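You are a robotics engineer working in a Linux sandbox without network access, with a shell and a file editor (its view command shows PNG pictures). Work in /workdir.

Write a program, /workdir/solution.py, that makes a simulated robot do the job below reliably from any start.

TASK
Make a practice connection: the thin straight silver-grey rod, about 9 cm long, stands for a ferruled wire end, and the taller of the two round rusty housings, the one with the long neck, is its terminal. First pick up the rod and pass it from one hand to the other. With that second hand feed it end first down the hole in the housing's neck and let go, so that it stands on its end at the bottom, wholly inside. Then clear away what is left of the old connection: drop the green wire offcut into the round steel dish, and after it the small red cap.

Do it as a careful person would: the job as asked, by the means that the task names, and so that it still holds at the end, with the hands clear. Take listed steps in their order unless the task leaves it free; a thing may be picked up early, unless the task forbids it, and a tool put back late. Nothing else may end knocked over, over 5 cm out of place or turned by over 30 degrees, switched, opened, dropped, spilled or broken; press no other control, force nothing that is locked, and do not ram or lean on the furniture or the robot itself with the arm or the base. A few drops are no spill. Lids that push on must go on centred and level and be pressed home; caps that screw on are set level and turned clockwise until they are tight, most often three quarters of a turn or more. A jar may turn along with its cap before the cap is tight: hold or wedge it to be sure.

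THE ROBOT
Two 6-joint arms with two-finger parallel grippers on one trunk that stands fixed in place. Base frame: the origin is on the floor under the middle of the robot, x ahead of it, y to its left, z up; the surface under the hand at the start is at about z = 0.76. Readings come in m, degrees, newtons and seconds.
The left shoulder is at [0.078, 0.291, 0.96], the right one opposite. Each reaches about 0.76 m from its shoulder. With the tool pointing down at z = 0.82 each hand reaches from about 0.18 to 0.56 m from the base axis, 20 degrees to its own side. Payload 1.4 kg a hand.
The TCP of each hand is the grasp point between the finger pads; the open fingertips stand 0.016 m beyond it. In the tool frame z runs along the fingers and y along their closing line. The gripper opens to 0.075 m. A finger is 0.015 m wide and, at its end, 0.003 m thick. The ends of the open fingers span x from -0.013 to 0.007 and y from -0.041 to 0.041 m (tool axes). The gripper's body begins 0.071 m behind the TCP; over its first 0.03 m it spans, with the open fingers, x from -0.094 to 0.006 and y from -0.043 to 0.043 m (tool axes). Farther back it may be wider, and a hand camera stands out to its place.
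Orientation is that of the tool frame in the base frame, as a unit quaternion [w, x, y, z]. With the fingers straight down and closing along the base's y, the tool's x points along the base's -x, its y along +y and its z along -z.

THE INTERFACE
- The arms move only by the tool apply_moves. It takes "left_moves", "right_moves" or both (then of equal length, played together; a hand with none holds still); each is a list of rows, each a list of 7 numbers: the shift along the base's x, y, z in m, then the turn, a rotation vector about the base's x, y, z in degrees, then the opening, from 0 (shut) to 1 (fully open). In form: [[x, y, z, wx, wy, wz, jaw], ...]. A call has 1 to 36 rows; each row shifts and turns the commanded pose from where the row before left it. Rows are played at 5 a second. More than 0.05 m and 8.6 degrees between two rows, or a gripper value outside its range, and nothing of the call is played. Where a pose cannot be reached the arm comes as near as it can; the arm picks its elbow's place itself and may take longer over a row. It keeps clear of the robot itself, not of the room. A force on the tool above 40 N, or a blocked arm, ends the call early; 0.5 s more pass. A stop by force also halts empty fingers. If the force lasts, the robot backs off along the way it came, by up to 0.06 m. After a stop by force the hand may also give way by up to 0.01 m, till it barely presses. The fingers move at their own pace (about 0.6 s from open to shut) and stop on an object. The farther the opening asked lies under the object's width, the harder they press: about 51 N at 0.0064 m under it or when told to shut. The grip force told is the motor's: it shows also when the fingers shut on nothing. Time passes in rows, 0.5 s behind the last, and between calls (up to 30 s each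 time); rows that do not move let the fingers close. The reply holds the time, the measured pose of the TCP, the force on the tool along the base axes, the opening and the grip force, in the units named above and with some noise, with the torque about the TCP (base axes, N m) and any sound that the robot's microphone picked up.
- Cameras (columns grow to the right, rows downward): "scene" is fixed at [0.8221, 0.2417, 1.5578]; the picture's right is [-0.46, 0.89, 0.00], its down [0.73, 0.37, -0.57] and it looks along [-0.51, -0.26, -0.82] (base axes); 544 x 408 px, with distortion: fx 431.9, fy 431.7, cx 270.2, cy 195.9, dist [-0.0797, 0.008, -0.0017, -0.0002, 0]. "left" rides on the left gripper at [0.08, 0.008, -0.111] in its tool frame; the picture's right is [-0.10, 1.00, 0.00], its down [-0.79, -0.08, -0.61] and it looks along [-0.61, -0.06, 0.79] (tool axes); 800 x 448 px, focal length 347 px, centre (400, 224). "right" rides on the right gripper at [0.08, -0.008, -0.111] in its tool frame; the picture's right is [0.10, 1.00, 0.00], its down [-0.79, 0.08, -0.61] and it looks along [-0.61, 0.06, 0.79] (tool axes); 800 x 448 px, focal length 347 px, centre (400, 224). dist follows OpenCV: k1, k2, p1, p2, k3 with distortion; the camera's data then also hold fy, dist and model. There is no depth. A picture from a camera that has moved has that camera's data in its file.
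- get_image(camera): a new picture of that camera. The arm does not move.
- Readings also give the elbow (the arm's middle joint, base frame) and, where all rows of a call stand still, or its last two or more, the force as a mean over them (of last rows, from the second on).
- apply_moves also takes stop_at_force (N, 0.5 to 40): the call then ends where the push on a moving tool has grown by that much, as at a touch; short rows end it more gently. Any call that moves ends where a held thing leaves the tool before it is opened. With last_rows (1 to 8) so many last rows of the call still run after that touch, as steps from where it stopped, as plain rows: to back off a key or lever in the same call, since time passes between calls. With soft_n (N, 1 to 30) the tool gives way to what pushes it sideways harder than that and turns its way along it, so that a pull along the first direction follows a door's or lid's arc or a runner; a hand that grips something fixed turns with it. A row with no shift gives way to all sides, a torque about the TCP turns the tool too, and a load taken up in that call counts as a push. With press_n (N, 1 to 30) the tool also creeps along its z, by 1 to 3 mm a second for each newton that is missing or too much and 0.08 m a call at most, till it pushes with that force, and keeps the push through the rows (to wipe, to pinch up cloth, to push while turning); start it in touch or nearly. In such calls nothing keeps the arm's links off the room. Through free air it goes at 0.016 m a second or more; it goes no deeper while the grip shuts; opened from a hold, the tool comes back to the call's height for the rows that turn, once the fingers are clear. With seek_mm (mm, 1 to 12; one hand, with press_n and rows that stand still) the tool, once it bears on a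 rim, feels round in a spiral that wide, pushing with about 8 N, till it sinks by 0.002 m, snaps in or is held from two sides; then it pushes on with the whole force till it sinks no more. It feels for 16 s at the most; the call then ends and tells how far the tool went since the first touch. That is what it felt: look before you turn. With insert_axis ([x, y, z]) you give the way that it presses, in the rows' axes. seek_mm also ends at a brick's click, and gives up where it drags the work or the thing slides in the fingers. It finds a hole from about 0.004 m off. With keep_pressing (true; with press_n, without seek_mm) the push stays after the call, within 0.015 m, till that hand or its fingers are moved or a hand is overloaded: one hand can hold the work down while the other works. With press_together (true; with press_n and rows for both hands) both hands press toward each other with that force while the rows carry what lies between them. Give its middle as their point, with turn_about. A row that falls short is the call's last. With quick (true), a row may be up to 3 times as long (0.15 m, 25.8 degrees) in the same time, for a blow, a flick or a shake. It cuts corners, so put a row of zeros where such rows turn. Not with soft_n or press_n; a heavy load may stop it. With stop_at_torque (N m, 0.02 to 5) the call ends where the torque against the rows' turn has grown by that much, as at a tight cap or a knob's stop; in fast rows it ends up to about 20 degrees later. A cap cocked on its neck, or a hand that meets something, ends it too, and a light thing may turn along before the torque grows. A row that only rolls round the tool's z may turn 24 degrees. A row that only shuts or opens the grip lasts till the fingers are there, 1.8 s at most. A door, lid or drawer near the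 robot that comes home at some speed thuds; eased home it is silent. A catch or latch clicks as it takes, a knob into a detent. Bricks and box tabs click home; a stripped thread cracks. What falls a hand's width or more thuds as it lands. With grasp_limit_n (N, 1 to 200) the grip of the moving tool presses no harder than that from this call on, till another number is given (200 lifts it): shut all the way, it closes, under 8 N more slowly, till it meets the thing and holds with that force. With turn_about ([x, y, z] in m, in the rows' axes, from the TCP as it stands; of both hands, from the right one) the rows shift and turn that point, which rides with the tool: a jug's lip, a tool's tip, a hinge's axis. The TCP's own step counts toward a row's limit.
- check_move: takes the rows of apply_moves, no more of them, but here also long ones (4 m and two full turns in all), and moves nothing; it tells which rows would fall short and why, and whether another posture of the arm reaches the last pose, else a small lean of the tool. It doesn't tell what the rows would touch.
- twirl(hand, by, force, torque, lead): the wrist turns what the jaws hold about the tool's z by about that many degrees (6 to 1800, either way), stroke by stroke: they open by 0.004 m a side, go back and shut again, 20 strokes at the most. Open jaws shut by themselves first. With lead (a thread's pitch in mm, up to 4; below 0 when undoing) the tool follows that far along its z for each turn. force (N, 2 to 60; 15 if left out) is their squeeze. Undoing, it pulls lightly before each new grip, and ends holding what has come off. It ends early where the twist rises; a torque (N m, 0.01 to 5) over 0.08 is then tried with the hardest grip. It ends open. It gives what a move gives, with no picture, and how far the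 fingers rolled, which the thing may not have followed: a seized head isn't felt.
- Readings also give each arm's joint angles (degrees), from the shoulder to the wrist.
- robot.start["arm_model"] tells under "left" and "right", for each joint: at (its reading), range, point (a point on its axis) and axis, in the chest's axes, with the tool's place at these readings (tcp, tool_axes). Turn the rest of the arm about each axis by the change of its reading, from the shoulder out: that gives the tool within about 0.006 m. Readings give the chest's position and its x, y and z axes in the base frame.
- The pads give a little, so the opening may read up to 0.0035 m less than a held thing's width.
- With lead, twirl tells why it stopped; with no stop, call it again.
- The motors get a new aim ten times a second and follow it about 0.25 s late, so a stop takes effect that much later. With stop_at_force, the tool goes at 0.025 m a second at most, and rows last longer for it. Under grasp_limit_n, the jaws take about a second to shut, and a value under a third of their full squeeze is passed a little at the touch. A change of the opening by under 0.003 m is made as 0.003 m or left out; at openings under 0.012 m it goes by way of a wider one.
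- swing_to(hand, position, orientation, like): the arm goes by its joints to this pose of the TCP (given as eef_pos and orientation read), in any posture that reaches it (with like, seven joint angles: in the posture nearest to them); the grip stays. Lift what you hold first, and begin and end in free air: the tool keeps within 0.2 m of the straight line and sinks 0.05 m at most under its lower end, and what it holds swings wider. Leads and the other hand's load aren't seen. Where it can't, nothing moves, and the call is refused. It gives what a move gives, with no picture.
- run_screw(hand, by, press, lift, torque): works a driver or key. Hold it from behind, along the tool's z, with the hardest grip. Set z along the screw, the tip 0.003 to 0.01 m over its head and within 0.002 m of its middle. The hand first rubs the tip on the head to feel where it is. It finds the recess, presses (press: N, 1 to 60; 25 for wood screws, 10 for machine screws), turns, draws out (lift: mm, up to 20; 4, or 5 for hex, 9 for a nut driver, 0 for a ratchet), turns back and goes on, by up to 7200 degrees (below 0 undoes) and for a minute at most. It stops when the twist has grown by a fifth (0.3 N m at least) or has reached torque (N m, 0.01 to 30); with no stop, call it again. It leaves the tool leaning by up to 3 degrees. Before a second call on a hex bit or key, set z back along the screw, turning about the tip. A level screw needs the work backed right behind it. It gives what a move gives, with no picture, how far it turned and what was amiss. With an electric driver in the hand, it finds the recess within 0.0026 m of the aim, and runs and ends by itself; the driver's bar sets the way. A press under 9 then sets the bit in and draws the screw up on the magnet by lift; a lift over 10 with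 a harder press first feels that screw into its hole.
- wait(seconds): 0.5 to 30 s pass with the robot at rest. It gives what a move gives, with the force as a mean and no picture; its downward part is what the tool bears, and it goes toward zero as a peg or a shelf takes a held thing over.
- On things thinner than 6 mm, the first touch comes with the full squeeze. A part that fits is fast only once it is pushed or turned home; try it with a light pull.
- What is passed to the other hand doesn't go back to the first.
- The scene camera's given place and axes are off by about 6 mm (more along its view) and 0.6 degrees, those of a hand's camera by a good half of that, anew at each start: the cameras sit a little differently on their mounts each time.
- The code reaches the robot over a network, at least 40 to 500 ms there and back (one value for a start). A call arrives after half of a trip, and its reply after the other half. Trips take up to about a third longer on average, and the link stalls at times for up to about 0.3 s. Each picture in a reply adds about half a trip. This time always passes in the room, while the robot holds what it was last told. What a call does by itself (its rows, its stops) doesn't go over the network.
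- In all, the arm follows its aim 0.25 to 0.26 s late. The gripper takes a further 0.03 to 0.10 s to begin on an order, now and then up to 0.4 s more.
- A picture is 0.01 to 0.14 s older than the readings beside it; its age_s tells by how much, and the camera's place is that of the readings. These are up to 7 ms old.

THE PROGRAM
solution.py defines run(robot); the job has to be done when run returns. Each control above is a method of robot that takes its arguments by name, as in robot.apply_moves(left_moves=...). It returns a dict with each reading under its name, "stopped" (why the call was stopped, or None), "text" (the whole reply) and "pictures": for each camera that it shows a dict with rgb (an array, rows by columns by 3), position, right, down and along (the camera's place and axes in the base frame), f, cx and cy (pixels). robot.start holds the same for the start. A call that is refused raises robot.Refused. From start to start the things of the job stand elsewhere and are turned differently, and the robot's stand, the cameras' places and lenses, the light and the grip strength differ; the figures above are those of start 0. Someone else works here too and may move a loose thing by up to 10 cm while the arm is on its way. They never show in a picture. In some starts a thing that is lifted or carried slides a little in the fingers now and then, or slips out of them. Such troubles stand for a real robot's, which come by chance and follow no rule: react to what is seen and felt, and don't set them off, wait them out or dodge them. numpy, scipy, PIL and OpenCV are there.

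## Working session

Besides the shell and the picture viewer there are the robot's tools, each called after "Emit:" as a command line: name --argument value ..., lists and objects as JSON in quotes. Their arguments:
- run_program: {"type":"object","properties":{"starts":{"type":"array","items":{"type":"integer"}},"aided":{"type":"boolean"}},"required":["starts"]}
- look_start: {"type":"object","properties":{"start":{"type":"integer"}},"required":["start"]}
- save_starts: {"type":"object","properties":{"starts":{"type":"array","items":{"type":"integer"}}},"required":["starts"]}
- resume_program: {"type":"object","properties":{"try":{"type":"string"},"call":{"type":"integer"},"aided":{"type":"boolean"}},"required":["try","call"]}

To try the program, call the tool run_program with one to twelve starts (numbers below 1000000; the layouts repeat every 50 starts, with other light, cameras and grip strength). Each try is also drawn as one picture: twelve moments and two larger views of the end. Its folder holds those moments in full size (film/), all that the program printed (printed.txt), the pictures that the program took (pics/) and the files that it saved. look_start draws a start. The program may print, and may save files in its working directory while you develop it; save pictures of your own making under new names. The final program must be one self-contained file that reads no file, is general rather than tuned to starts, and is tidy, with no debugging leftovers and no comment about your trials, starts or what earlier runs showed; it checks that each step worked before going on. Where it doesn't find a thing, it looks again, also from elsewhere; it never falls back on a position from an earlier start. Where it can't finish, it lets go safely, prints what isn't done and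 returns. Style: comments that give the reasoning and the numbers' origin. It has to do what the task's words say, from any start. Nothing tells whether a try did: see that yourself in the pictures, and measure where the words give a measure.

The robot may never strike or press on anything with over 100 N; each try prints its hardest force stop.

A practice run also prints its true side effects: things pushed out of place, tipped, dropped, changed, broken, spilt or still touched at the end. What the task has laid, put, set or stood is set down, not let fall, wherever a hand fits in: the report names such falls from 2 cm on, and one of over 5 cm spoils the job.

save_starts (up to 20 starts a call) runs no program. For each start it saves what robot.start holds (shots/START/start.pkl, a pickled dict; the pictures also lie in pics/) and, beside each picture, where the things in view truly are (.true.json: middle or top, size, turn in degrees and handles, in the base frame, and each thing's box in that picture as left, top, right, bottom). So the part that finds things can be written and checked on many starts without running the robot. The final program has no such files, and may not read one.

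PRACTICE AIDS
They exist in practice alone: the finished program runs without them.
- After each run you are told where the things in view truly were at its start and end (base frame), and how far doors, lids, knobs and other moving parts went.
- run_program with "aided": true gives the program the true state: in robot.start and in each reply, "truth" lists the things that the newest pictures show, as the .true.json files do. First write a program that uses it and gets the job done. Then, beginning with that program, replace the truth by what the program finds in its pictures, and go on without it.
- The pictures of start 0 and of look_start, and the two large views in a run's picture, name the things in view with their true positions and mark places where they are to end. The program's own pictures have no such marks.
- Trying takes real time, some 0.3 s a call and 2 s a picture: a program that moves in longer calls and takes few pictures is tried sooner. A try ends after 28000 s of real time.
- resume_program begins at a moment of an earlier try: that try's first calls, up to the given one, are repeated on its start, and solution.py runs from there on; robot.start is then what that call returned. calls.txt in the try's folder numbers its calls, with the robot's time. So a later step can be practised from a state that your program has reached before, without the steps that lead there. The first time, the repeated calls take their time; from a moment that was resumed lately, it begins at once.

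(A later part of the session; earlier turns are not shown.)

```bash
cd /workdir && cat dev/parts/10_base.py dev/parts/30_find.py
```

```text
"""Pass a rod from hand to hand, stand it in the tall housing, and clear two scraps away."""
from collections import namedtuple

import cv2
import numpy as np
from scipy.optimize import least_squares
from scipy.spatial.transform import Rotation

# Lengths are metres and angles radians, unless a name or comment says otherwise.
DEG = np.pi / 180
UP = np.array([0.0, 0.0, 1.0])
HANDS = ("left", "right")
# The bench's top and near edge, and the front of the robot's own pole and crossbeam.
BENCH_Z, BENCH_EDGE, BODY_X = 0.76, 0.25, 0.12
# The part of the bench that is mapped: x from, x to, y from, y to.
BENCH = (0.20, 0.80, -0.50, 0.50)
MAX_OPENING = 0.075


class Setback(Exception):
    """A step went wrong, and may be tried again."""


# ---------------------------------------------------------------- geometry

def unit(v):
    return v / np.linalg.norm(v, axis=-1, keepdims=True)


def turn(vector):
    """Rotation matrices for rotation vectors."""
    return Rotation.from_rotvec(vector).as_matrix()


def turn_between(a, b):
    """Rotation vector, in base axes, from the orientation of pose a to that of pose b."""
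    return Rotation.from_matrix(b[:3, :3] @ a[:3, :3].T).as_rotvec()


def make_pose(axes, place):
    """4 x 4 poses from axes (as columns) and places; both may come in stacks."""
    axes, place = np.asarray(axes), np.asarray(place)
    pose = np.zeros(np.broadcast_shapes(axes.shape[:-2], place.shape[:-1]) + (4, 4))
    pose[..., :3, :3], pose[..., :3, 3], pose[..., 3, 3] = axes, place, 1
    return pose


def pose_with(axes, point, place):
    """Poses with these axes in which a point, given in those axes, lies at a place."""
    return make_pose(axes, place - (axes @ np.asarray(point)[..., None])[..., 0])


def shifted(pose, shift):
    return make_pose(pose[..., :3, :3], pose[..., :3, 3] + shift)


def to_base(pose, points):
    """Points given in a pose's axes; a stack of poses gives a stack of such lists."""
    if pose.ndim > 2:
        return np.asarray(points) @ pose[:, :3, :3].transpose(0, 2, 1) + pose[:, None, :3, 3]
    return np.asarray(points) @ pose[:3, :3].T + pose[:3, 3]


def to_local(pose, points):
    return (np.asarray(points) - pose[:3, 3]) @ pose[:3, :3]


def tool_axes(heading, tilt, side=0.0):
    """Fingers down, then swung forward by tilt and sideways by side, facing the heading.

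    The hand's camera trails behind the heading, so a forward tilt lowers it.
    """
    angles = np.stack(np.broadcast_arrays(heading, side, np.pi - tilt), -1)
    return Rotation.from_euler("ZXY", angles.reshape(-1, 3)).as_matrix().reshape(*angles.shape, 3)


def degrees(first, last, step):
    return np.arange(first, last + step / 2, step) * DEG


def grid(*ranges):
    """Every combination of the values given, as one flat array for each."""
    return [a.ravel() for a in np.meshgrid(*ranges, indexing="ij")]


# ---------------------------------------------------------------- kinematics

class Arm:
    """A yaw joint, three pitch joints and a two-joint wrist, sized from the arm model."""

    # A straighter elbow gives only 8 mm more reach, and makes friction read as a large force.
    LEAST_BEND = 20 * DEG

    def __init__(self, name, start):
        model = start["arm_model"][name]
        points = np.array(model["point"]) + start["chest position"]
        # The model lists seven joints; its third is a dummy that never moves.
        q = np.delete(model["at"], 2) * DEG
        self.limits = np.delete(model["range"], 2, axis=0) * DEG
        self.side = 1 if name == "left" else -1
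        self.base = np.append(points[0, :2], points[1, 2])
        self.offset = np.linalg.norm(points[1] - self.base)
        axis = np.array(model["axis"][5])
        wrist = points[5] + axis * (axis @ (points[6] - points[5]))
        fore = points[4] - points[3]
        self.links = np.linalg.norm([points[3] - points[1], fore, wrist - points[4]], axis=1)
        self.crook = q[1] + q[2] - np.arctan2(np.linalg.norm(fore[:2]), fore[2])
        tcp = np.add(model["tcp"], start["chest position"])
        self.wrist_to_tcp = np.array(model["tool_axes"]) @ (tcp - wrist)
        # Set by the calibration: true angles less the readings (the limits hold for the
        # readings), and how the whole arm stands off its drawn place.
        self.zero_errors = np.zeros(6)
        self.stance = np.eye(4)

    def chain(self, q):
        """The tool's pose at joint angles q, and a point on and the axis of each joint."""
        azimuth = -self.side * q[0]
        out = np.array([np.cos(azimuth), np.sin(azimuth), 0])
        across = np.array([-out[1], out[0], 0])
        pitches = np.cumsum(q[1:4]) - [0, self.crook, 0]
        ways = np.outer(np.sin(pitches), out) + np.outer(np.cos(pitches), UP)
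        shoulder = self.base + self.offset * out
        elbow, forearm_end, wrist = shoulder + np.cumsum(ways * self.links[:, None], axis=0)
        link = np.column_stack([np.cross(across, ways[2]), across, ways[2]])
        axes = link @ turn([self.side * (np.pi / 2 - q[4]), 0, 0]) @ turn([0, 0, -self.side * q[5]])
        points = np.array([self.base, shoulder, elbow, forearm_end, wrist, wrist])
        spins = np.array([-self.side * UP, across, across, across,
                          -self.side * link[:, 0], -self.side * axes[:, 2]])
        return make_pose(axes, wrist + axes @ self.wrist_to_tcp), points, spins

    def solve(self, pose):
        """Elbow-up joint angles for poses, and their margin to the nearest limit.

        A nearly straight elbow counts as a limit. The margin is negative out of reach.
        """
        def dot(a, b):
            return np.sum(a * b, axis=-1)

        x, z = pose[..., :3, 0], pose[..., :3, 2]
        wrist = pose[..., :3, 3] - pose[..., :3, :3] @ self.wrist_to_tcp - self.base
        out = unit(wrist * [1, 1, 0])
        across = np.cross(UP, out)
        sine = np.clip(-dot(z, across), -0.9999, 0.9999)[..., None]
        cosine = np.sqrt(1 - sine ** 2)
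        way = (z + across * sine) / cosine
        pitch = np.arctan2(dot(way, out), way[..., 2]) % (2 * np.pi)
        roll = np.arctan2(dot(x, across * cosine + way * sine), dot(x, np.cross(across, way)))
        upper, fore, last = self.links
        end = wrist - last * way - self.offset * out
        reach = (dot(end, end) - upper ** 2 - fore ** 2) / (2 * upper * fore)
        bend = np.arccos(np.clip(reach, -1, np.cos(self.LEAST_BEND - 4 * DEG)))
        q1 = (np.arctan2(dot(end, out), end[..., 2])
              - np.arctan2(fore * np.sin(bend), upper + fore * np.cos(bend)))
        q2 = bend + self.crook
        q = np.stack([-self.side * np.arctan2(out[..., 1], out[..., 0]), q1, q2, pitch - q1 - q2,
                      np.pi / 2 - self.side * np.arcsin(sine[..., 0]), -self.side * roll], -1)
        read = q - self.zero_errors
        margin = np.minimum(read - self.limits[:, 0], self.limits[:, 1] - read).min(-1)
        spare = np.where(reach < 1, np.arccos(np.clip(reach, -1, 1)), 1 - reach) - self.LEAST_BEND
        return q, np.minimum(margin, spare)

    def reach(self, pose):
        """The same for true poses in the room."""
        return self.solve(np.linalg.inv(self.stance) @ pose)

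    def weight_torques(self, q):
        """Roughly what gravity puts on each joint (N m), for a light arm's masses."""
        tool, points, spins = self.chain(q)
        centres = np.vstack([(points[1:4] + points[2:5]) / 2, to_base(tool, [-0.034, 0, -0.096])])
        weights = -9.8 * np.outer([1.2, 1.0, 0.7, 0.9], UP)
        return np.array([np.cross(centres[first:] - point, weights[first:]).sum(0) @ spin
                         for first, point, spin in zip((0, 0, 1, 2, 3, 3), points, spins)])


class Reading:
    """What the motors of one arm tell, and what bends it away from that."""

    def __init__(self, arm, q, tool, commanded):
        self.arm, self.q, self.tool = arm, q, tool
        self.as_read = np.linalg.inv(arm.chain(q)[0]) @ tool
        torques = arm.weight_torques(q)
        # Play is taken up on the side of the weight. The yaw joint bears none: it
        # rests on the side that it was last pushed to, which its lag gives away.
        push = torques / 0.1
        push[0] = (arm.solve(commanded)[0][0] - q[0]) / 0.002
        self.causes = np.hstack([np.eye(6), np.diag(torques), np.diag(np.tanh(push))])


# ---------------------------------------------------------------- finding things

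# Sizes of the parts, measured in rectified pictures of them.
ROD_LENGTH, ROD_RADIUS, WIRE_RADIUS = 0.085, 0.002, 0.0025
CAP_RADIUS, CAP_HEIGHT, NUT_HEIGHT = 0.016, 0.016, 0.008
DISH_RADIUS, DISH_RIM_Z, DISH_FLOOR_Z = 0.074, 0.802, 0.774
HOLE_RADIUS, NECK_RADIUS, FLANGE_RADIUS, MOUTH_Z = 0.0195, 0.032, 0.069, 0.878
# Where things are looked for: as far as either hand gets.
WORK_AREA = (0.22, 0.76, -0.48, 0.48)
# Where the pads meet a thin thing that is picked off the bench (tool axes).
PINCH = np.array([0.001, 0, 0.0125])
# The middle of a fingertip's end as its own camera sees it, for an open hand (tool axes).
FINGERTIPS = np.array([[0.0065, -0.039, 0.014], [0.0065, 0.039, 0.014]])


def find_fingertips(views):
    """Pixels of both tips in pictures of one open hand, or None.

    The fingers keep their place in the picture and stay dark, while everything behind
    them is light in one picture or another.
    """
    light = np.max([cv2.cvtColor(view.rgb, cv2.COLOR_RGB2GRAY) for view in views], axis=0)
    tips, zoom, half = [], 4, 24
    for u, v in np.round(views[0].project(to_base(views[0].tool, FINGERTIPS))).astype(int):
        window = cv2.resize(light[v - half:v + half, u - half:u + half], None, fx=zoom, fy=zoom,
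                            interpolation=cv2.INTER_CUBIC)
        dark, behind = np.percentile(window, [3, 60])
        _, labels, stats, _ = cv2.connectedComponentsWithStats(
            (window < (dark + behind) / 2).astype(np.uint8))
        if behind < dark + 40 or len(stats) < 2:
            return None
        rows, columns = np.nonzero(labels == 1 + stats[1:, cv2.CC_STAT_AREA].argmax())
        end = rows < rows.min() + 3 * zoom
        if rows.min() == 0 or np.ptp(columns[end]) > 12 * zoom:
            return None
        tips.append((np.array([columns[end].mean(), rows.min()]) + 0.5) / zoom - 0.5 + (u - half, v - half))
    return np.array(tips)


def ring_votes(image, patch, inner, outer, contrast):
    """For each cell, the share of directions in which the image rises from inner to outer."""
    votes, count = np.zeros_like(image), 32
    for angle in np.arange(count) * 2 * np.pi / count:
        near, far = (cv2.warpAffine(image, np.array([[1, 0, r * np.cos(angle)], [0, 1, r * np.sin(angle)]]),
                                    image.shape[::-1], borderValue=np.nan)
                     for r in (inner / patch.step, outer / patch.step))
        votes += np.nan_to_num(np.tanh((far - near) / contrast)) / count
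    return votes


def rectified(view, patch):
    """Brightness, redness and blueness on a patch; not a number where it is out of view."""
    values = view.sample(view.colours(0.5), patch.points)
    values[~view.shows(patch.points)] = np.nan
    return cv2.split(values)


def best_place(score, patch, least):
    peak = peak_of(score)
    return None if peak is None or score.max() < least else patch.place(peak)


def find_mouth(views, box=WORK_AREA):
    """The tall housing's mouth: a dark disc in a light bush, in a ring of rust.

    The short housing looks alike, but at this height its views do not agree.
    """
    patch = Patch(box, MOUTH_Z, 0.0015)
    scores = []
    for view in views:
        light, red, blue = rectified(view, patch)
        hole = ring_votes(light, patch, HOLE_RADIUS - 0.002, HOLE_RADIUS + 0.002, 0.5)
        rust = ring_votes(red - blue, patch, HOLE_RADIUS + 0.002, NECK_RADIUS - 0.004, 0.15)
        scores.append(np.maximum(0.75 * hole + 0.25 * rust, 0) ** 2)
    # One clear view scores 0.8 to 1, and nothing else over 0.6.
    return best_place(np.sqrt(np.sum(scores, axis=0)), patch, 0.72 if len(views) == 1 else 1.3)


def find_dish(views, box=WORK_AREA):
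    """The middle of the dish's rim: grey steel inside it, warm bench outside."""
    patch = Patch(box, DISH_RIM_Z, 0.002)
    scores = []
    for view in views:
        light, red, blue = rectified(view, patch)
        rim = ring_votes(red - blue, patch, DISH_RADIUS - 0.004, DISH_RADIUS + 0.004, 0.15)
        body = ring_votes(red - blue, patch, DISH_RADIUS / 2, DISH_RADIUS + 0.015, 0.15)
        scores.append(np.maximum(np.minimum(rim, body), 0) ** 2)
    return best_place(np.sqrt(np.sum(scores, axis=0)), patch, 0.52 if len(views) == 1 else 0.9)


def blobs(mask, patch):
    """The connected parts of a mask, largest first, each as its points in the room."""
    count, labels, stats, _ = cv2.connectedComponentsWithStats(mask.astype(np.uint8))
    order = 1 + np.argsort(-stats[1:, cv2.CC_STAT_AREA])
    return [patch.points[labels == label].astype(float) for label in order[:8]]


def find_nuts(view, dish):
    """The nuts that lie in the dish, by their dark holes."""
    patch = Patch(around(dish, 0.065), DISH_FLOOR_Z + NUT_HEIGHT, 0.001)
    holes = ring_votes(rectified(view, patch)[0], patch, 0.002, 0.0065, 0.5)
    return np.array([points.mean(0) for points in blobs(holes > 0.7, patch)]).reshape(-1, 3)


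def find_cap(view, box=WORK_AREA, floor=BENCH_Z, least=0.022):
    """The cap's middle, as a list of one point. It is as red as rust, but not short of blue."""
    # Its wall is in shade, so most of what shows of it is the upper half.
    patch = Patch(box, floor + 0.75 * CAP_HEIGHT, 0.001)
    light, red, blue = rectified(view, patch)
    crimson = (red + blue > 0.42) & (red > 0.25) & (blue > -0.12)
    for points in blobs(cv2.morphologyEx(crimson.astype(np.uint8), cv2.MORPH_OPEN, np.ones((3, 3))), patch):
        # The outline is centred on its middle, whatever shines or is dark inside (in mm).
        outline = cv2.moments(cv2.convexHull((1000 * points[:, :2]).astype(np.float32)))
        area = outline["m00"]
        if least < np.sqrt(4 * area / np.pi) / 1000 < 3.4 * CAP_RADIUS and len(points) > 0.4 * area:
            return np.array([[outline["m10"] / area / 1000, outline["m01"] / area / 1000,
                              floor + CAP_HEIGHT / 2]])
    return None


def find_wire(view, box=WORK_AREA, floor=BENCH_Z, least=0.06):
    """Points along the wire, the one thin thing that has more green than both red and blue."""
    patch = Patch(box, floor + WIRE_RADIUS, 0.001)
    light, red, blue = rectified(view, patch)
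    green = np.nan_to_num(-red - np.maximum(blue, 0)) * (light > -2.2)
    rise = cv2.morphologyEx(blur(green, 1.0), cv2.MORPH_TOPHAT, np.ones((17, 17)))
    # From afar the wire is two pixels wide and its colour is diluted.
    for contrast in (0.1, 0.18, 0.3):
        for points in blobs((rise > contrast) & (green > contrast / 4), patch):
            spread = points - points.mean(0)
            along = spread @ np.linalg.svd(spread, full_matrices=False)[2][0]
            # It spans 8 cm, unless partly hidden, and is 2 to 10 mm wide in the picture.
            span = np.ptp(along)
            if least < span < 0.105 and 2 < len(points) / (1000 * span) < 10:
                return np.array([points[abs(along - s) < 0.003].mean(0)
                                 for s in np.linspace(along.min(), along.max(), 17)])
    return None


def steel_ridge(colours, gap):
    """How far each cell stands out as steel from the bench, gap rows to both its sides.

    Steel is greyer than the bench, and lighter or darker as the light falls on it.
    """
    seen = cv2.erode(np.isfinite(colours[..., 0]).astype(np.uint8), np.ones((2 * gap + 1, 5)))
    colours = cv2.blur(np.nan_to_num(colours), (5, 1))
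    light, red, blue = cv2.split(colours)
    grey = blue - red - 2 * np.maximum(-red - np.maximum(blue, 0), 0)
    ridge = 2 * grey + 0.06
    for side in (-gap, gap):
        grey_beside, light_beside = np.roll(grey, side, 0), np.roll(light, side, 0)
        ridge = np.minimum(ridge, grey - grey_beside + 0.4 * abs(light - light_beside))
        # Rust and yellow paint are far warmer than the bench, and the fingers darker.
        ridge *= (grey_beside > -0.45) & (grey_beside < 0.24) & (light_beside > -1.2)
    # An edge, such as the dish's rim, has unlike things on its two sides.
    alike = abs(np.roll(colours, gap, 0) - np.roll(colours, -gap, 0)) @ np.float32([0.4, 1, 1]) < 0.3
    return ridge * alike * seen


def find_rod(view, box=WORK_AREA, floor=BENCH_Z, least=0.078):
    """Points along the rod as it lies: a straight steel line that is at least so long."""
    patch = Patch(box, floor + ROD_RADIUS, 0.002 if box[1] - box[0] > 0.3 else 0.001)
    colours = np.dstack(rectified(view, patch))
    gap, cells = round(0.006 / patch.step), round(least / patch.step)

    def strip(middle, angle, half_length, half_width):
        """The ridge round a line through a cell, which runs along the middle row."""
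        way = np.array([np.cos(angle), np.sin(angle)])
        across = np.array([-way[1], way[0]])
        warp = np.column_stack([way, across, middle - half_length * way - half_width * across])[::-1]
        values = cv2.warpAffine(colours, warp, (2 * half_length + 1, 2 * half_width + 1),
                                flags=cv2.INTER_LINEAR | cv2.WARP_INVERSE_MAP, borderValue=(np.nan,) * 3)
        return steel_ridge(values, gap), way, across

    centre = np.array(colours.shape[:2]) / 2
    reach = int(np.linalg.norm(centre))
    lines = []
    for angle in degrees(0, 177, 3):
        ridge, way, across = strip(centre, angle, reach, reach)
        share = cv2.blur(np.clip(ridge / 0.12, -0.3, 1) + 0.1 * np.clip(ridge, 0, 0.4), (cells, 1))
        row, column = np.unravel_index(share.argmax(), share.shape)
        lines.append((share.max(), angle, centre + (column - reach) * way + (row - reach) * across))
    half = round(0.1 / patch.step)
    offsets = np.arange(-half, half + 1)
    for share, angle, middle in sorted(lines, key=lambda line: -line[0])[:12]:
        if share < 0.8:
            break
        for _ in range(3):
            ridge, way, across = strip(middle, angle, half, 2 * gap)
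            ridge = np.maximum(ridge[gap + 1:3 * gap], 0)
            strength = cv2.blur(ridge, (1, 3))[gap // 2:gap + gap // 2].max(0)
            # The rod is the stretch that gathers the most beyond 40 % of its usual strength.
            usual = np.median(strength[abs(offsets) < cells / 2])
            gathered = np.cumsum(np.minimum(strength, 0.8 * usual) - 0.4 * usual)
            first, last = gathered[:half - 2].argmin(), half + 2 + gathered[half + 2:].argmax()
            weights = np.maximum(ridge[:, first + 1:last] - 0.3 * usual, 0)
            drift = np.arange(1 - gap, gap) @ weights / (weights.sum(0) + 1e-9)
            slope, shift = np.polyfit(offsets[first + 1:last], drift, 1, w=np.sqrt(weights.sum(0)) + 1e-4)
            ends = np.array([middle + s * way + (shift + slope * s) * across
                             for s in offsets[[first, last]] + 0.5])
            middle, angle = ends.mean(0), angle + np.arctan(slope)
        if least < np.linalg.norm(ends[1] - ends[0]) * patch.step < ROD_LENGTH + 0.01:
            return np.linspace(*patch.place(ends), 17)
    return None


def find_held_rod(view, before, tool, tool_before, expected):
    """Points along the rod that another hand holds, in that hand's axes.

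    In the picture before, that hand stood a little aside. So whatever is behind it, the rod
    shows as two thin lines of change, in the plane between the pads and starting from them.
    """
    now, then = (blur(v.rgb.astype(np.float32), 0.6) for v in (view, before))
    # The camera may creep by a pixel between the two.
    nearby = np.ones((3, 3))
    change = np.maximum(np.maximum(now - cv2.dilate(then, nearby), cv2.erode(then, nearby) - now), 0)
    way = expected[-1] - expected[0]
    angle, offset = grid(np.arctan2(way[0], way[2]) + degrees(-45, 45, 1), np.arange(-0.01, 0.0101, 0.001))
    ways = np.column_stack([np.sin(angle), 0 * angle, np.cos(angle)])[:, None]
    across = np.cross([0, 1, 0], ways)
    lengths = np.arange(0.012, ROD_LENGTH + 0.01, 0.001)
    lines = PINCH + offset[:, None, None] * across + lengths[:, None] * ways

    def ridges(pose):
        left, *middle, right = (view.sample(change.sum(-1), to_base(pose, lines + side * across))
                                for side in (-0.005, -0.0015, 0, 0.0015, 0.005))
        return np.sqrt(np.maximum(np.mean(middle, 0) - np.maximum(left, right), 0))

    ridge, ridge_before = ridges(tool), ridges(tool_before)
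    # A finger's edge may sweep a thin line too, but only one.
    best = (ridge.sum(1) ** 2 * ridge_before.sum(1)).argmax()
    # The rod ends where the lines fade; grain and shifting shadows give about 2 here.
    strength = (ridge[best] + ridge_before[best]) / 2
    gathered = np.cumsum(np.where(strength > np.clip(np.percentile(strength, 85) / 2, 2.5, 4.5), 1, -0.5))
    last = gathered.argmax()
    tip = lines[best, last]
    in_view = view.shows(to_base(tool, [[tip + 0.006 * ways[best, 0]]])).all()
    if gathered[last] < 10 or lengths[last] > ROD_LENGTH or not in_view:
        return None
    return np.linspace(tip - ROD_LENGTH * ways[best, 0], tip, 17)


def steel_in_bore(view, mouth):
    """How far something as thin as the rod stands out in the bore, in log brightness.

    The bore's wall is olive and its bottom black, so steel shows best in blue light.
    """
    patch = Patch(around(mouth, 0.03), MOUTH_Z, 0.0005)
    blue = np.log(blur(view.sample(view.rgb[..., 2].astype(np.float32), patch.points), 1.2) + 10)
    rise = cv2.morphologyEx(blue, cv2.MORPH_TOPHAT, cv2.getStructuringElement(cv2.MORPH_ELLIPSE, (15, 15)))
    return rise[np.linalg.norm(patch.points - mouth, axis=-1) < HOLE_RADIUS - 0.002].max()


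def find_clutter(views):
    """Upright pillars (x, y, top) that cover whatever stands on the bench.

    Space is free where two pictures see the bench's colours through it.
    """
    patch = Patch((0.33, *BENCH[1:]), BENCH_Z, 0.004)
    masks = []
    for view in views:
        light, red, blue = cv2.split(view.colours(1.2))
        bench = (light > -0.9) & (red > -0.14) & (red < 0.16) & (blue > -0.35) & (blue - red < 0.2)
        masks.append(cv2.erode(bench.astype(np.uint8), np.ones((5, 5))))
    solid, top = np.ones(patch.points.shape[:2], bool), np.zeros(patch.points.shape[:2], np.float32)
    for height in np.arange(0.004, 0.2, 0.006):
        points = patch.points + np.float32([0, 0, height])
        solid &= sum(view.sample(mask, points) for view, mask in zip(views, masks)) < 2
        top[solid] = height
    # Specks and low patches are dirt or shade.
    top = cv2.dilate(cv2.morphologyEx(top, cv2.MORPH_OPEN, np.ones((3, 3))), np.ones((3, 3)))[1::3, 1::3]
    return (patch.points[1::3, 1::3] + top[..., None] * UP)[top > 0.012]
```

```bash
cd /workdir && cat dev/parts/40_rig.py dev/parts/50_room.py
```

```text
# ---------------------------------------------------------------- moving the arms

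def straight_path(start, goal, step):
    """Poses on the straight way between two; they are played at five a second."""
    shift, spin = (goal - start)[:3, 3], turn_between(start, goal)
    count = 1 + int(max(np.linalg.norm(shift) / step, np.linalg.norm(spin) / (5 * DEG)))
    parts = np.arange(1, count + 1)[:, None] / count
    return make_pose(turn(parts * spin) @ start[:3, :3], start[:3, 3] + parts * shift)


class Rig:
    """Moves the hands to true poses and keeps the calibration up to date."""

    # A joint sticks until its command leads by about this much, and the shoulder
    # by more for each N m that it bears.
    FRICTION = DEG * np.array([0.2, 0.05, 0.4, 0.28, 0.32, 0.28])
    LOAD_FRICTION = DEG * np.array([0, 0.06, 0, 0, 0, 0])

    def __init__(self, robot):
        self.robot, self.state = robot, robot.start
        self.arms = {hand: Arm(hand, robot.start) for hand in HANDS}
        # Rows are steps from the commanded pose, which the robot does not report.
        self.commanded = {hand: self._read_pose(hand) for hand in HANDS}
        self.opening = dict.fromkeys(HANDS, MAX_OPENING)
        # Joint angles at which the robot would not go on, to keep clear of itself.
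        self.dead_ends = {hand: [] for hand in HANDS}
        self.survey = Survey(self.arms)
        for hand in HANDS:
            self.survey.add(View(hand, robot.start["pictures"][hand], self.reading(hand)))

    def _read_pose(self, hand):
        w, x, y, z = self.state[hand + "_orientation"]
        return make_pose(Rotation.from_quat([x, y, z, w]).as_matrix(), self.state[hand + "_eef_pos"])

    def reading(self, hand):
        q = np.delete(self.state[hand + "_joint angles"], 2) * DEG
        return Reading(self.arms[hand], q, self._read_pose(hand), self.commanded[hand])

    def tool(self, hand):
        """The true pose of the TCP."""
        reading = self.reading(hand)
        q = reading.q + self.survey.joint_errors(hand, reading)
        return reading.arm.stance @ reading.arm.chain(q)[0] @ reading.as_read

    def rest(self, seconds):
        self.state = self.robot.wait(seconds=seconds)

    def picture(self, camera):
        """A new picture, not yet registered."""
        if camera == "scene":
            return View(camera, self.robot.get_image(camera=camera)["pictures"][camera])
        # The picture is older than the readings, so the arm has to be at rest.
        self.rest(0.5)
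        picture = self.robot.get_image(camera=camera)["pictures"][camera]
        return View(camera, picture, self.reading(camera))

    def look(self, camera):
        view = self.picture(camera)
        self.survey.register(view)
        return view

    def _play(self, hand, poses, **options):
        """Send the commanded pose through poses, in calls of up to 36 rows."""
        rows, last = [], self.commanded[hand]
        for pose in poses:
            step = np.append((pose - last)[:3, 3], turn_between(last, pose) / DEG)
            # A row may be 0.05 m and 8.6 degrees long.
            count = 1 + int(max(np.linalg.norm(step[:3]) / 0.045, np.linalg.norm(step[3:]) / 8))
            rows += [[*(step / count).tolist(), self.opening[hand] / MAX_OPENING]] * count
            last = pose
        self.commanded[hand] = last
        reason = None
        for first in range(0, len(rows), 36):
            self.state = self.robot.apply_moves(**{hand + "_moves": rows[first:first + 36]}, **options)
            reason = self.state["stopped"]
            if not reason and "out of reach" in self.state["text"]:
                reason = "a pose was out of its reach"
                self.dead_ends[hand].append(self.reading(hand).q)
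            if reason:
                break
        if reason:
            self._find_command(hand)
            raise Setback(f"the {hand} arm stopped: {reason}")

    def _find_command(self, hand):
        """After a stop the command is unknown; a swing to where the hand is sets it anew."""
        self.commanded[hand] = self._read_pose(hand)
        try:
            self.state = self.robot.swing_to(hand=hand, position=self.state[hand + "_eef_pos"],
                                             orientation=self.state[hand + "_orientation"],
                                             like=self.state[hand + "_joint angles"])
        except self.robot.Refused:
            pass

    def follow(self, hand, path):
        """Take the tool through true poses, each joint's command leading it by its friction."""
        arm, now = self.arms[hand], self.reading(hand)
        last = arm.solve(now.tool)[0]
        lead = arm.solve(self.commanded[hand])[0] - last
        last = last + self.survey.joint_errors(hand, now)
        poses = []
        for pose in path:
            q = arm.reach(pose)[0]
            way = np.sign(q - last) * (abs(q - last) > 0.04 * DEG)
            # A joint that goes on the same way keeps a larger lead that it has needed.
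            friction = self.FRICTION + self.LOAD_FRICTION * abs(arm.weight_torques(q))
            lead = np.where(way != 0, way * np.clip(lead * way, friction, 4 * friction), lead)
            there = Reading(arm, q - arm.zero_errors, pose, arm.chain(q - arm.zero_errors + lead)[0])
            aim = q - self.survey.joint_errors(hand, there) + lead
            poses.append(arm.chain(np.clip(aim, arm.limits[:, 0] + DEG, arm.limits[:, 1] - DEG))[0])
            last = q
        self._play(hand, poses)

    def line(self, hand, goal, step=0.015):
        self.follow(hand, straight_path(self.tool(hand), goal, step))

    def settle(self, hand, goal, tolerance=0.001, tries=5):
        """Nudge the tool until it rests at a true pose; return what is still missing."""
        for _ in range(tries):
            if np.linalg.norm((goal - self.tool(hand))[:3, 3]) < tolerance:
                break
            self.line(hand, goal)
        return (goal - self.tool(hand))[:3, 3]

    def grip(self, hand, opening, force=200):
        self.opening[hand] = opening
        self._play(hand, [self.commanded[hand]], grasp_limit_n=force)

    def gap(self, hand):
        return self.state[hand + "_opening"]

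    def joint_path(self, hand, start, goal, detour=np.zeros(6)):
        """Poses along an even turn of the joints, with a detour of theirs added midway."""
        arm = self.arms[hand]
        first, last = arm.reach(start)[0], arm.reach(goal)[0]
        count = 4 + int(max((abs(last - first) + 3 * abs(detour)).max() / (5 * DEG),
                            np.linalg.norm((goal - start)[:3, 3]) / 0.025))
        # Half an ellipse: it sets out along the detour, and is slow at both ends.
        phase = np.linspace(0, np.pi, count + 1)[1:, None]
        angles = first + (last - first) * (1 - np.cos(phase)) / 2 + detour * np.sin(phase)
        return arm.stance @ [arm.chain(q)[0] for q in angles]

    def swing(self, hand, goal):
        self.follow(hand, self.joint_path(hand, self.tool(hand), goal))

    def parking(self, hand):
        """High on the hand's own side, clear of the other arm and of the room's sides."""
        side = self.arms[hand].side
        return make_pose(tool_axes(0, 0), [0.27, 0.34 * side, 1.0])

    def tour(self, hand):
        """Poses that overlook the hand's half of the bench and tell its joints' errors apart."""
        # x, y to the hand's own side, z; heading to that side, tilt and side swing in degrees.
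        # All keep the hand 6 cm or more above the tall housing, the highest thing in reach.
        stops = ((0.42, 0.24, 0.98, 0, 12, 0), (0.44, 0.17, 0.96, 55, 0, -14),
                 (0.43, 0.10, 0.97, -25, 25, 0), (0.31, 0.09, 0.96, -30, 0, 0),
                 (0.42, 0.20, 0.96, -105, 0, 12))
        side = self.arms[hand].side
        return [make_pose(tool_axes(side * heading * DEG, tilt * DEG, side * swing * DEG), [x, side * y, z])
                for x, y, z, heading, tilt, swing in stops]

    def calibrate(self):
        survey = self.survey
        for hand in HANDS:
            self.swing(hand, self.parking(hand))
        survey.add(self.picture("scene"))
        for hand in HANDS:
            views = []
            for pose in self.tour(hand):
                self.swing(hand, pose)
                views.append(self.picture(hand))
                survey.add(views[-1])
            tips = find_fingertips(views)
            if tips is not None:
                survey.fingertips[hand] = (views[0], FINGERTIPS, tips)
            self.swing(hand, self.parking(hand))
        survey.calibrate()


# ---------------------------------------------------------------- what is in the way

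def hand_balls(opening):
    """Balls (x, y, z, radius) in tool axes that outline the hand, from pictures of it.

    A finger is a wedge: straight in front, and sloping away at 45 degrees behind.
    """
    back = [[0.0155, -0.004, 0.003], [-0.002, -0.02, 0.005], [-0.01, -0.029, 0.007],
            [-0.03, -0.05, 0.014], [-0.042, -0.07, 0.019], [-0.055, -0.094, 0.024]]
    depths, edges, thicknesses = np.array(back)[::-1].T
    balls = []
    for z in np.append(np.arange(0.0155, -0.02, -0.005), [-0.03, -0.042, -0.055]):
        edge, y = np.interp(z, depths, edges), opening / 2 + np.interp(z, depths, thicknesses)
        for x in np.linspace(0.007, edge, 2 - int(edge / 0.024)):
            balls += [[x, -y, z, 0], [x, y, z, 0]]
    balls += [[x, y, -0.08, 0.024] for x in (-0.078, -0.045, -0.012) for y in (-0.03, 0, 0.03)]
    # Motor, wrist, the camera and its bracket.
    return np.array(balls + [[-0.044, 0, -0.115, 0.04], [-0.044, 0, -0.166, 0.075],
                             [0.085, 0, -0.118, 0.03], [0.03, 0, -0.13, 0.025]])


def as_balls(points, radius):
    return np.column_stack([points, np.full(len(points), radius)])


def lowest(poses, balls):
    return (to_base(poses, balls[:, :3])[..., 2] - balls[:, 3]).min(-1)


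class Room:
    """The things on the bench, as upright tubes: x, y, inner and outer radius, top."""

    def __init__(self, views):
        self.mouth, self.dish = find_mouth(views), find_dish(views)
        if self.mouth is None or self.dish is None:
            raise Setback("the tall housing or the dish is not to be seen")
        # The rusty stand behind the housing overhangs the bench, so it is not found as clutter.
        # Triangulated, its nearest corner lies 13.5 cm beyond the mouth and 20 cm to the left.
        self.corner = self.mouth + [0.135, 0.2, 0]
        caps = [cap[0] for cap in map(find_cap, views) if cap is not None]
        self.cap = np.median(caps, axis=0) if caps else None
        # What has a shape of its own here may be moved, so it must not stay among the clutter.
        pillars = find_clutter(views)
        for place, reach in ((self.mouth, 0.095), (self.dish, 0.1), (self.cap, 0.035)):
            if place is not None:
                pillars = pillars[np.linalg.norm((pillars - place)[:, :2], axis=1) > reach]
        self.clutter = np.array([[x, y, -1, 0.008, top] for x, y, top in pillars
                                 if self.before_stand(x, y) > -0.01]).reshape(-1, 5)

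    def before_stand(self, x, y):
        """The distance from a wedge that takes in the stand, whose front recedes by 1 in 4."""
        return self.corner[0] + abs(y - self.corner[1]) / 4 - x

    def refresh(self, view):
        """Take note of what has been moved, by 10 cm at most."""
        self.sees_mouth(view)
        self.sees_dish(view)
        if self.cap is not None:
            cap = find_cap(view, around(self.cap, 0.13))
            self.cap = self.cap if cap is None else cap[0]

    def sees_mouth(self, view):
        mouth = find_mouth([view], around(self.mouth, 0.15))
        self.mouth = self.mouth if mouth is None else mouth
        return mouth is not None

    def sees_dish(self, view):
        dish = find_dish([view], around(self.dish, 0.2))
        self.dish = self.dish if dish is None else dish
        return dish is not None

    def tubes(self):
        # The housing's neck, ribs and flange; the dish's wall, and its floor with the nuts on it.
        tubes = [[*self.mouth[:2], HOLE_RADIUS, NECK_RADIUS, MOUTH_Z],
                 [*self.mouth[:2], HOLE_RADIUS, 0.05, 0.825],
                 [*self.mouth[:2], HOLE_RADIUS, FLANGE_RADIUS, 0.803],
                 [*self.dish[:2], 0.06, DISH_RADIUS + 0.001, DISH_RIM_Z],
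                 [*self.dish[:2], -1, 0.06, DISH_FLOOR_Z + NUT_HEIGHT]]
        if self.cap is not None:
            tubes.append([*self.cap[:2], -1, CAP_RADIUS + 0.002, BENCH_Z + CAP_HEIGHT])
        return np.vstack([tubes, self.clutter])

    def distance(self, points, others=()):
        """From points to the nearest thing on the bench, the robot's body, or other balls.

        What is over 6 cm away does not matter, and the bench itself does not count.
        """
        x, y, z = np.moveaxis(points, -1, 0)
        nearest = np.minimum(np.minimum(x - BODY_X, self.before_stand(x, y)), 0.14)
        tubes = self.tubes()
        off = np.maximum(tubes[:, :2] - (x.max(), y.max()), (x.min(), y.min()) - tubes[:, :2]).max(1)
        for cx, cy, inner, outer, top in tubes[off < tubes[:, 3] + 0.14]:
            near = (abs(x - cx) < outer + 0.14) & (abs(y - cy) < outer + 0.14) & (z < top + 0.14)
            out = np.hypot(x[near] - cx, y[near] - cy)
            beside = np.maximum(inner - out, out - outer)
            above = z[near] - top
            gap = np.hypot(np.maximum(beside, 0), np.maximum(above, 0)) + np.minimum(np.maximum(beside, above), 0)
            nearest[near] = np.minimum(nearest[near], gap)
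        for cx, cy, cz, radius in others:
            nearest = np.minimum(nearest, np.sqrt((x - cx) ** 2 + (y - cy) ** 2 + (z - cz) ** 2) - radius)
        return nearest

    def clearance(self, poses, balls, others=()):
        points = to_base(poses, balls[:, :3]).astype(np.float32)
        return (self.distance(points, others) - balls[:, 3]).min(-1)
```

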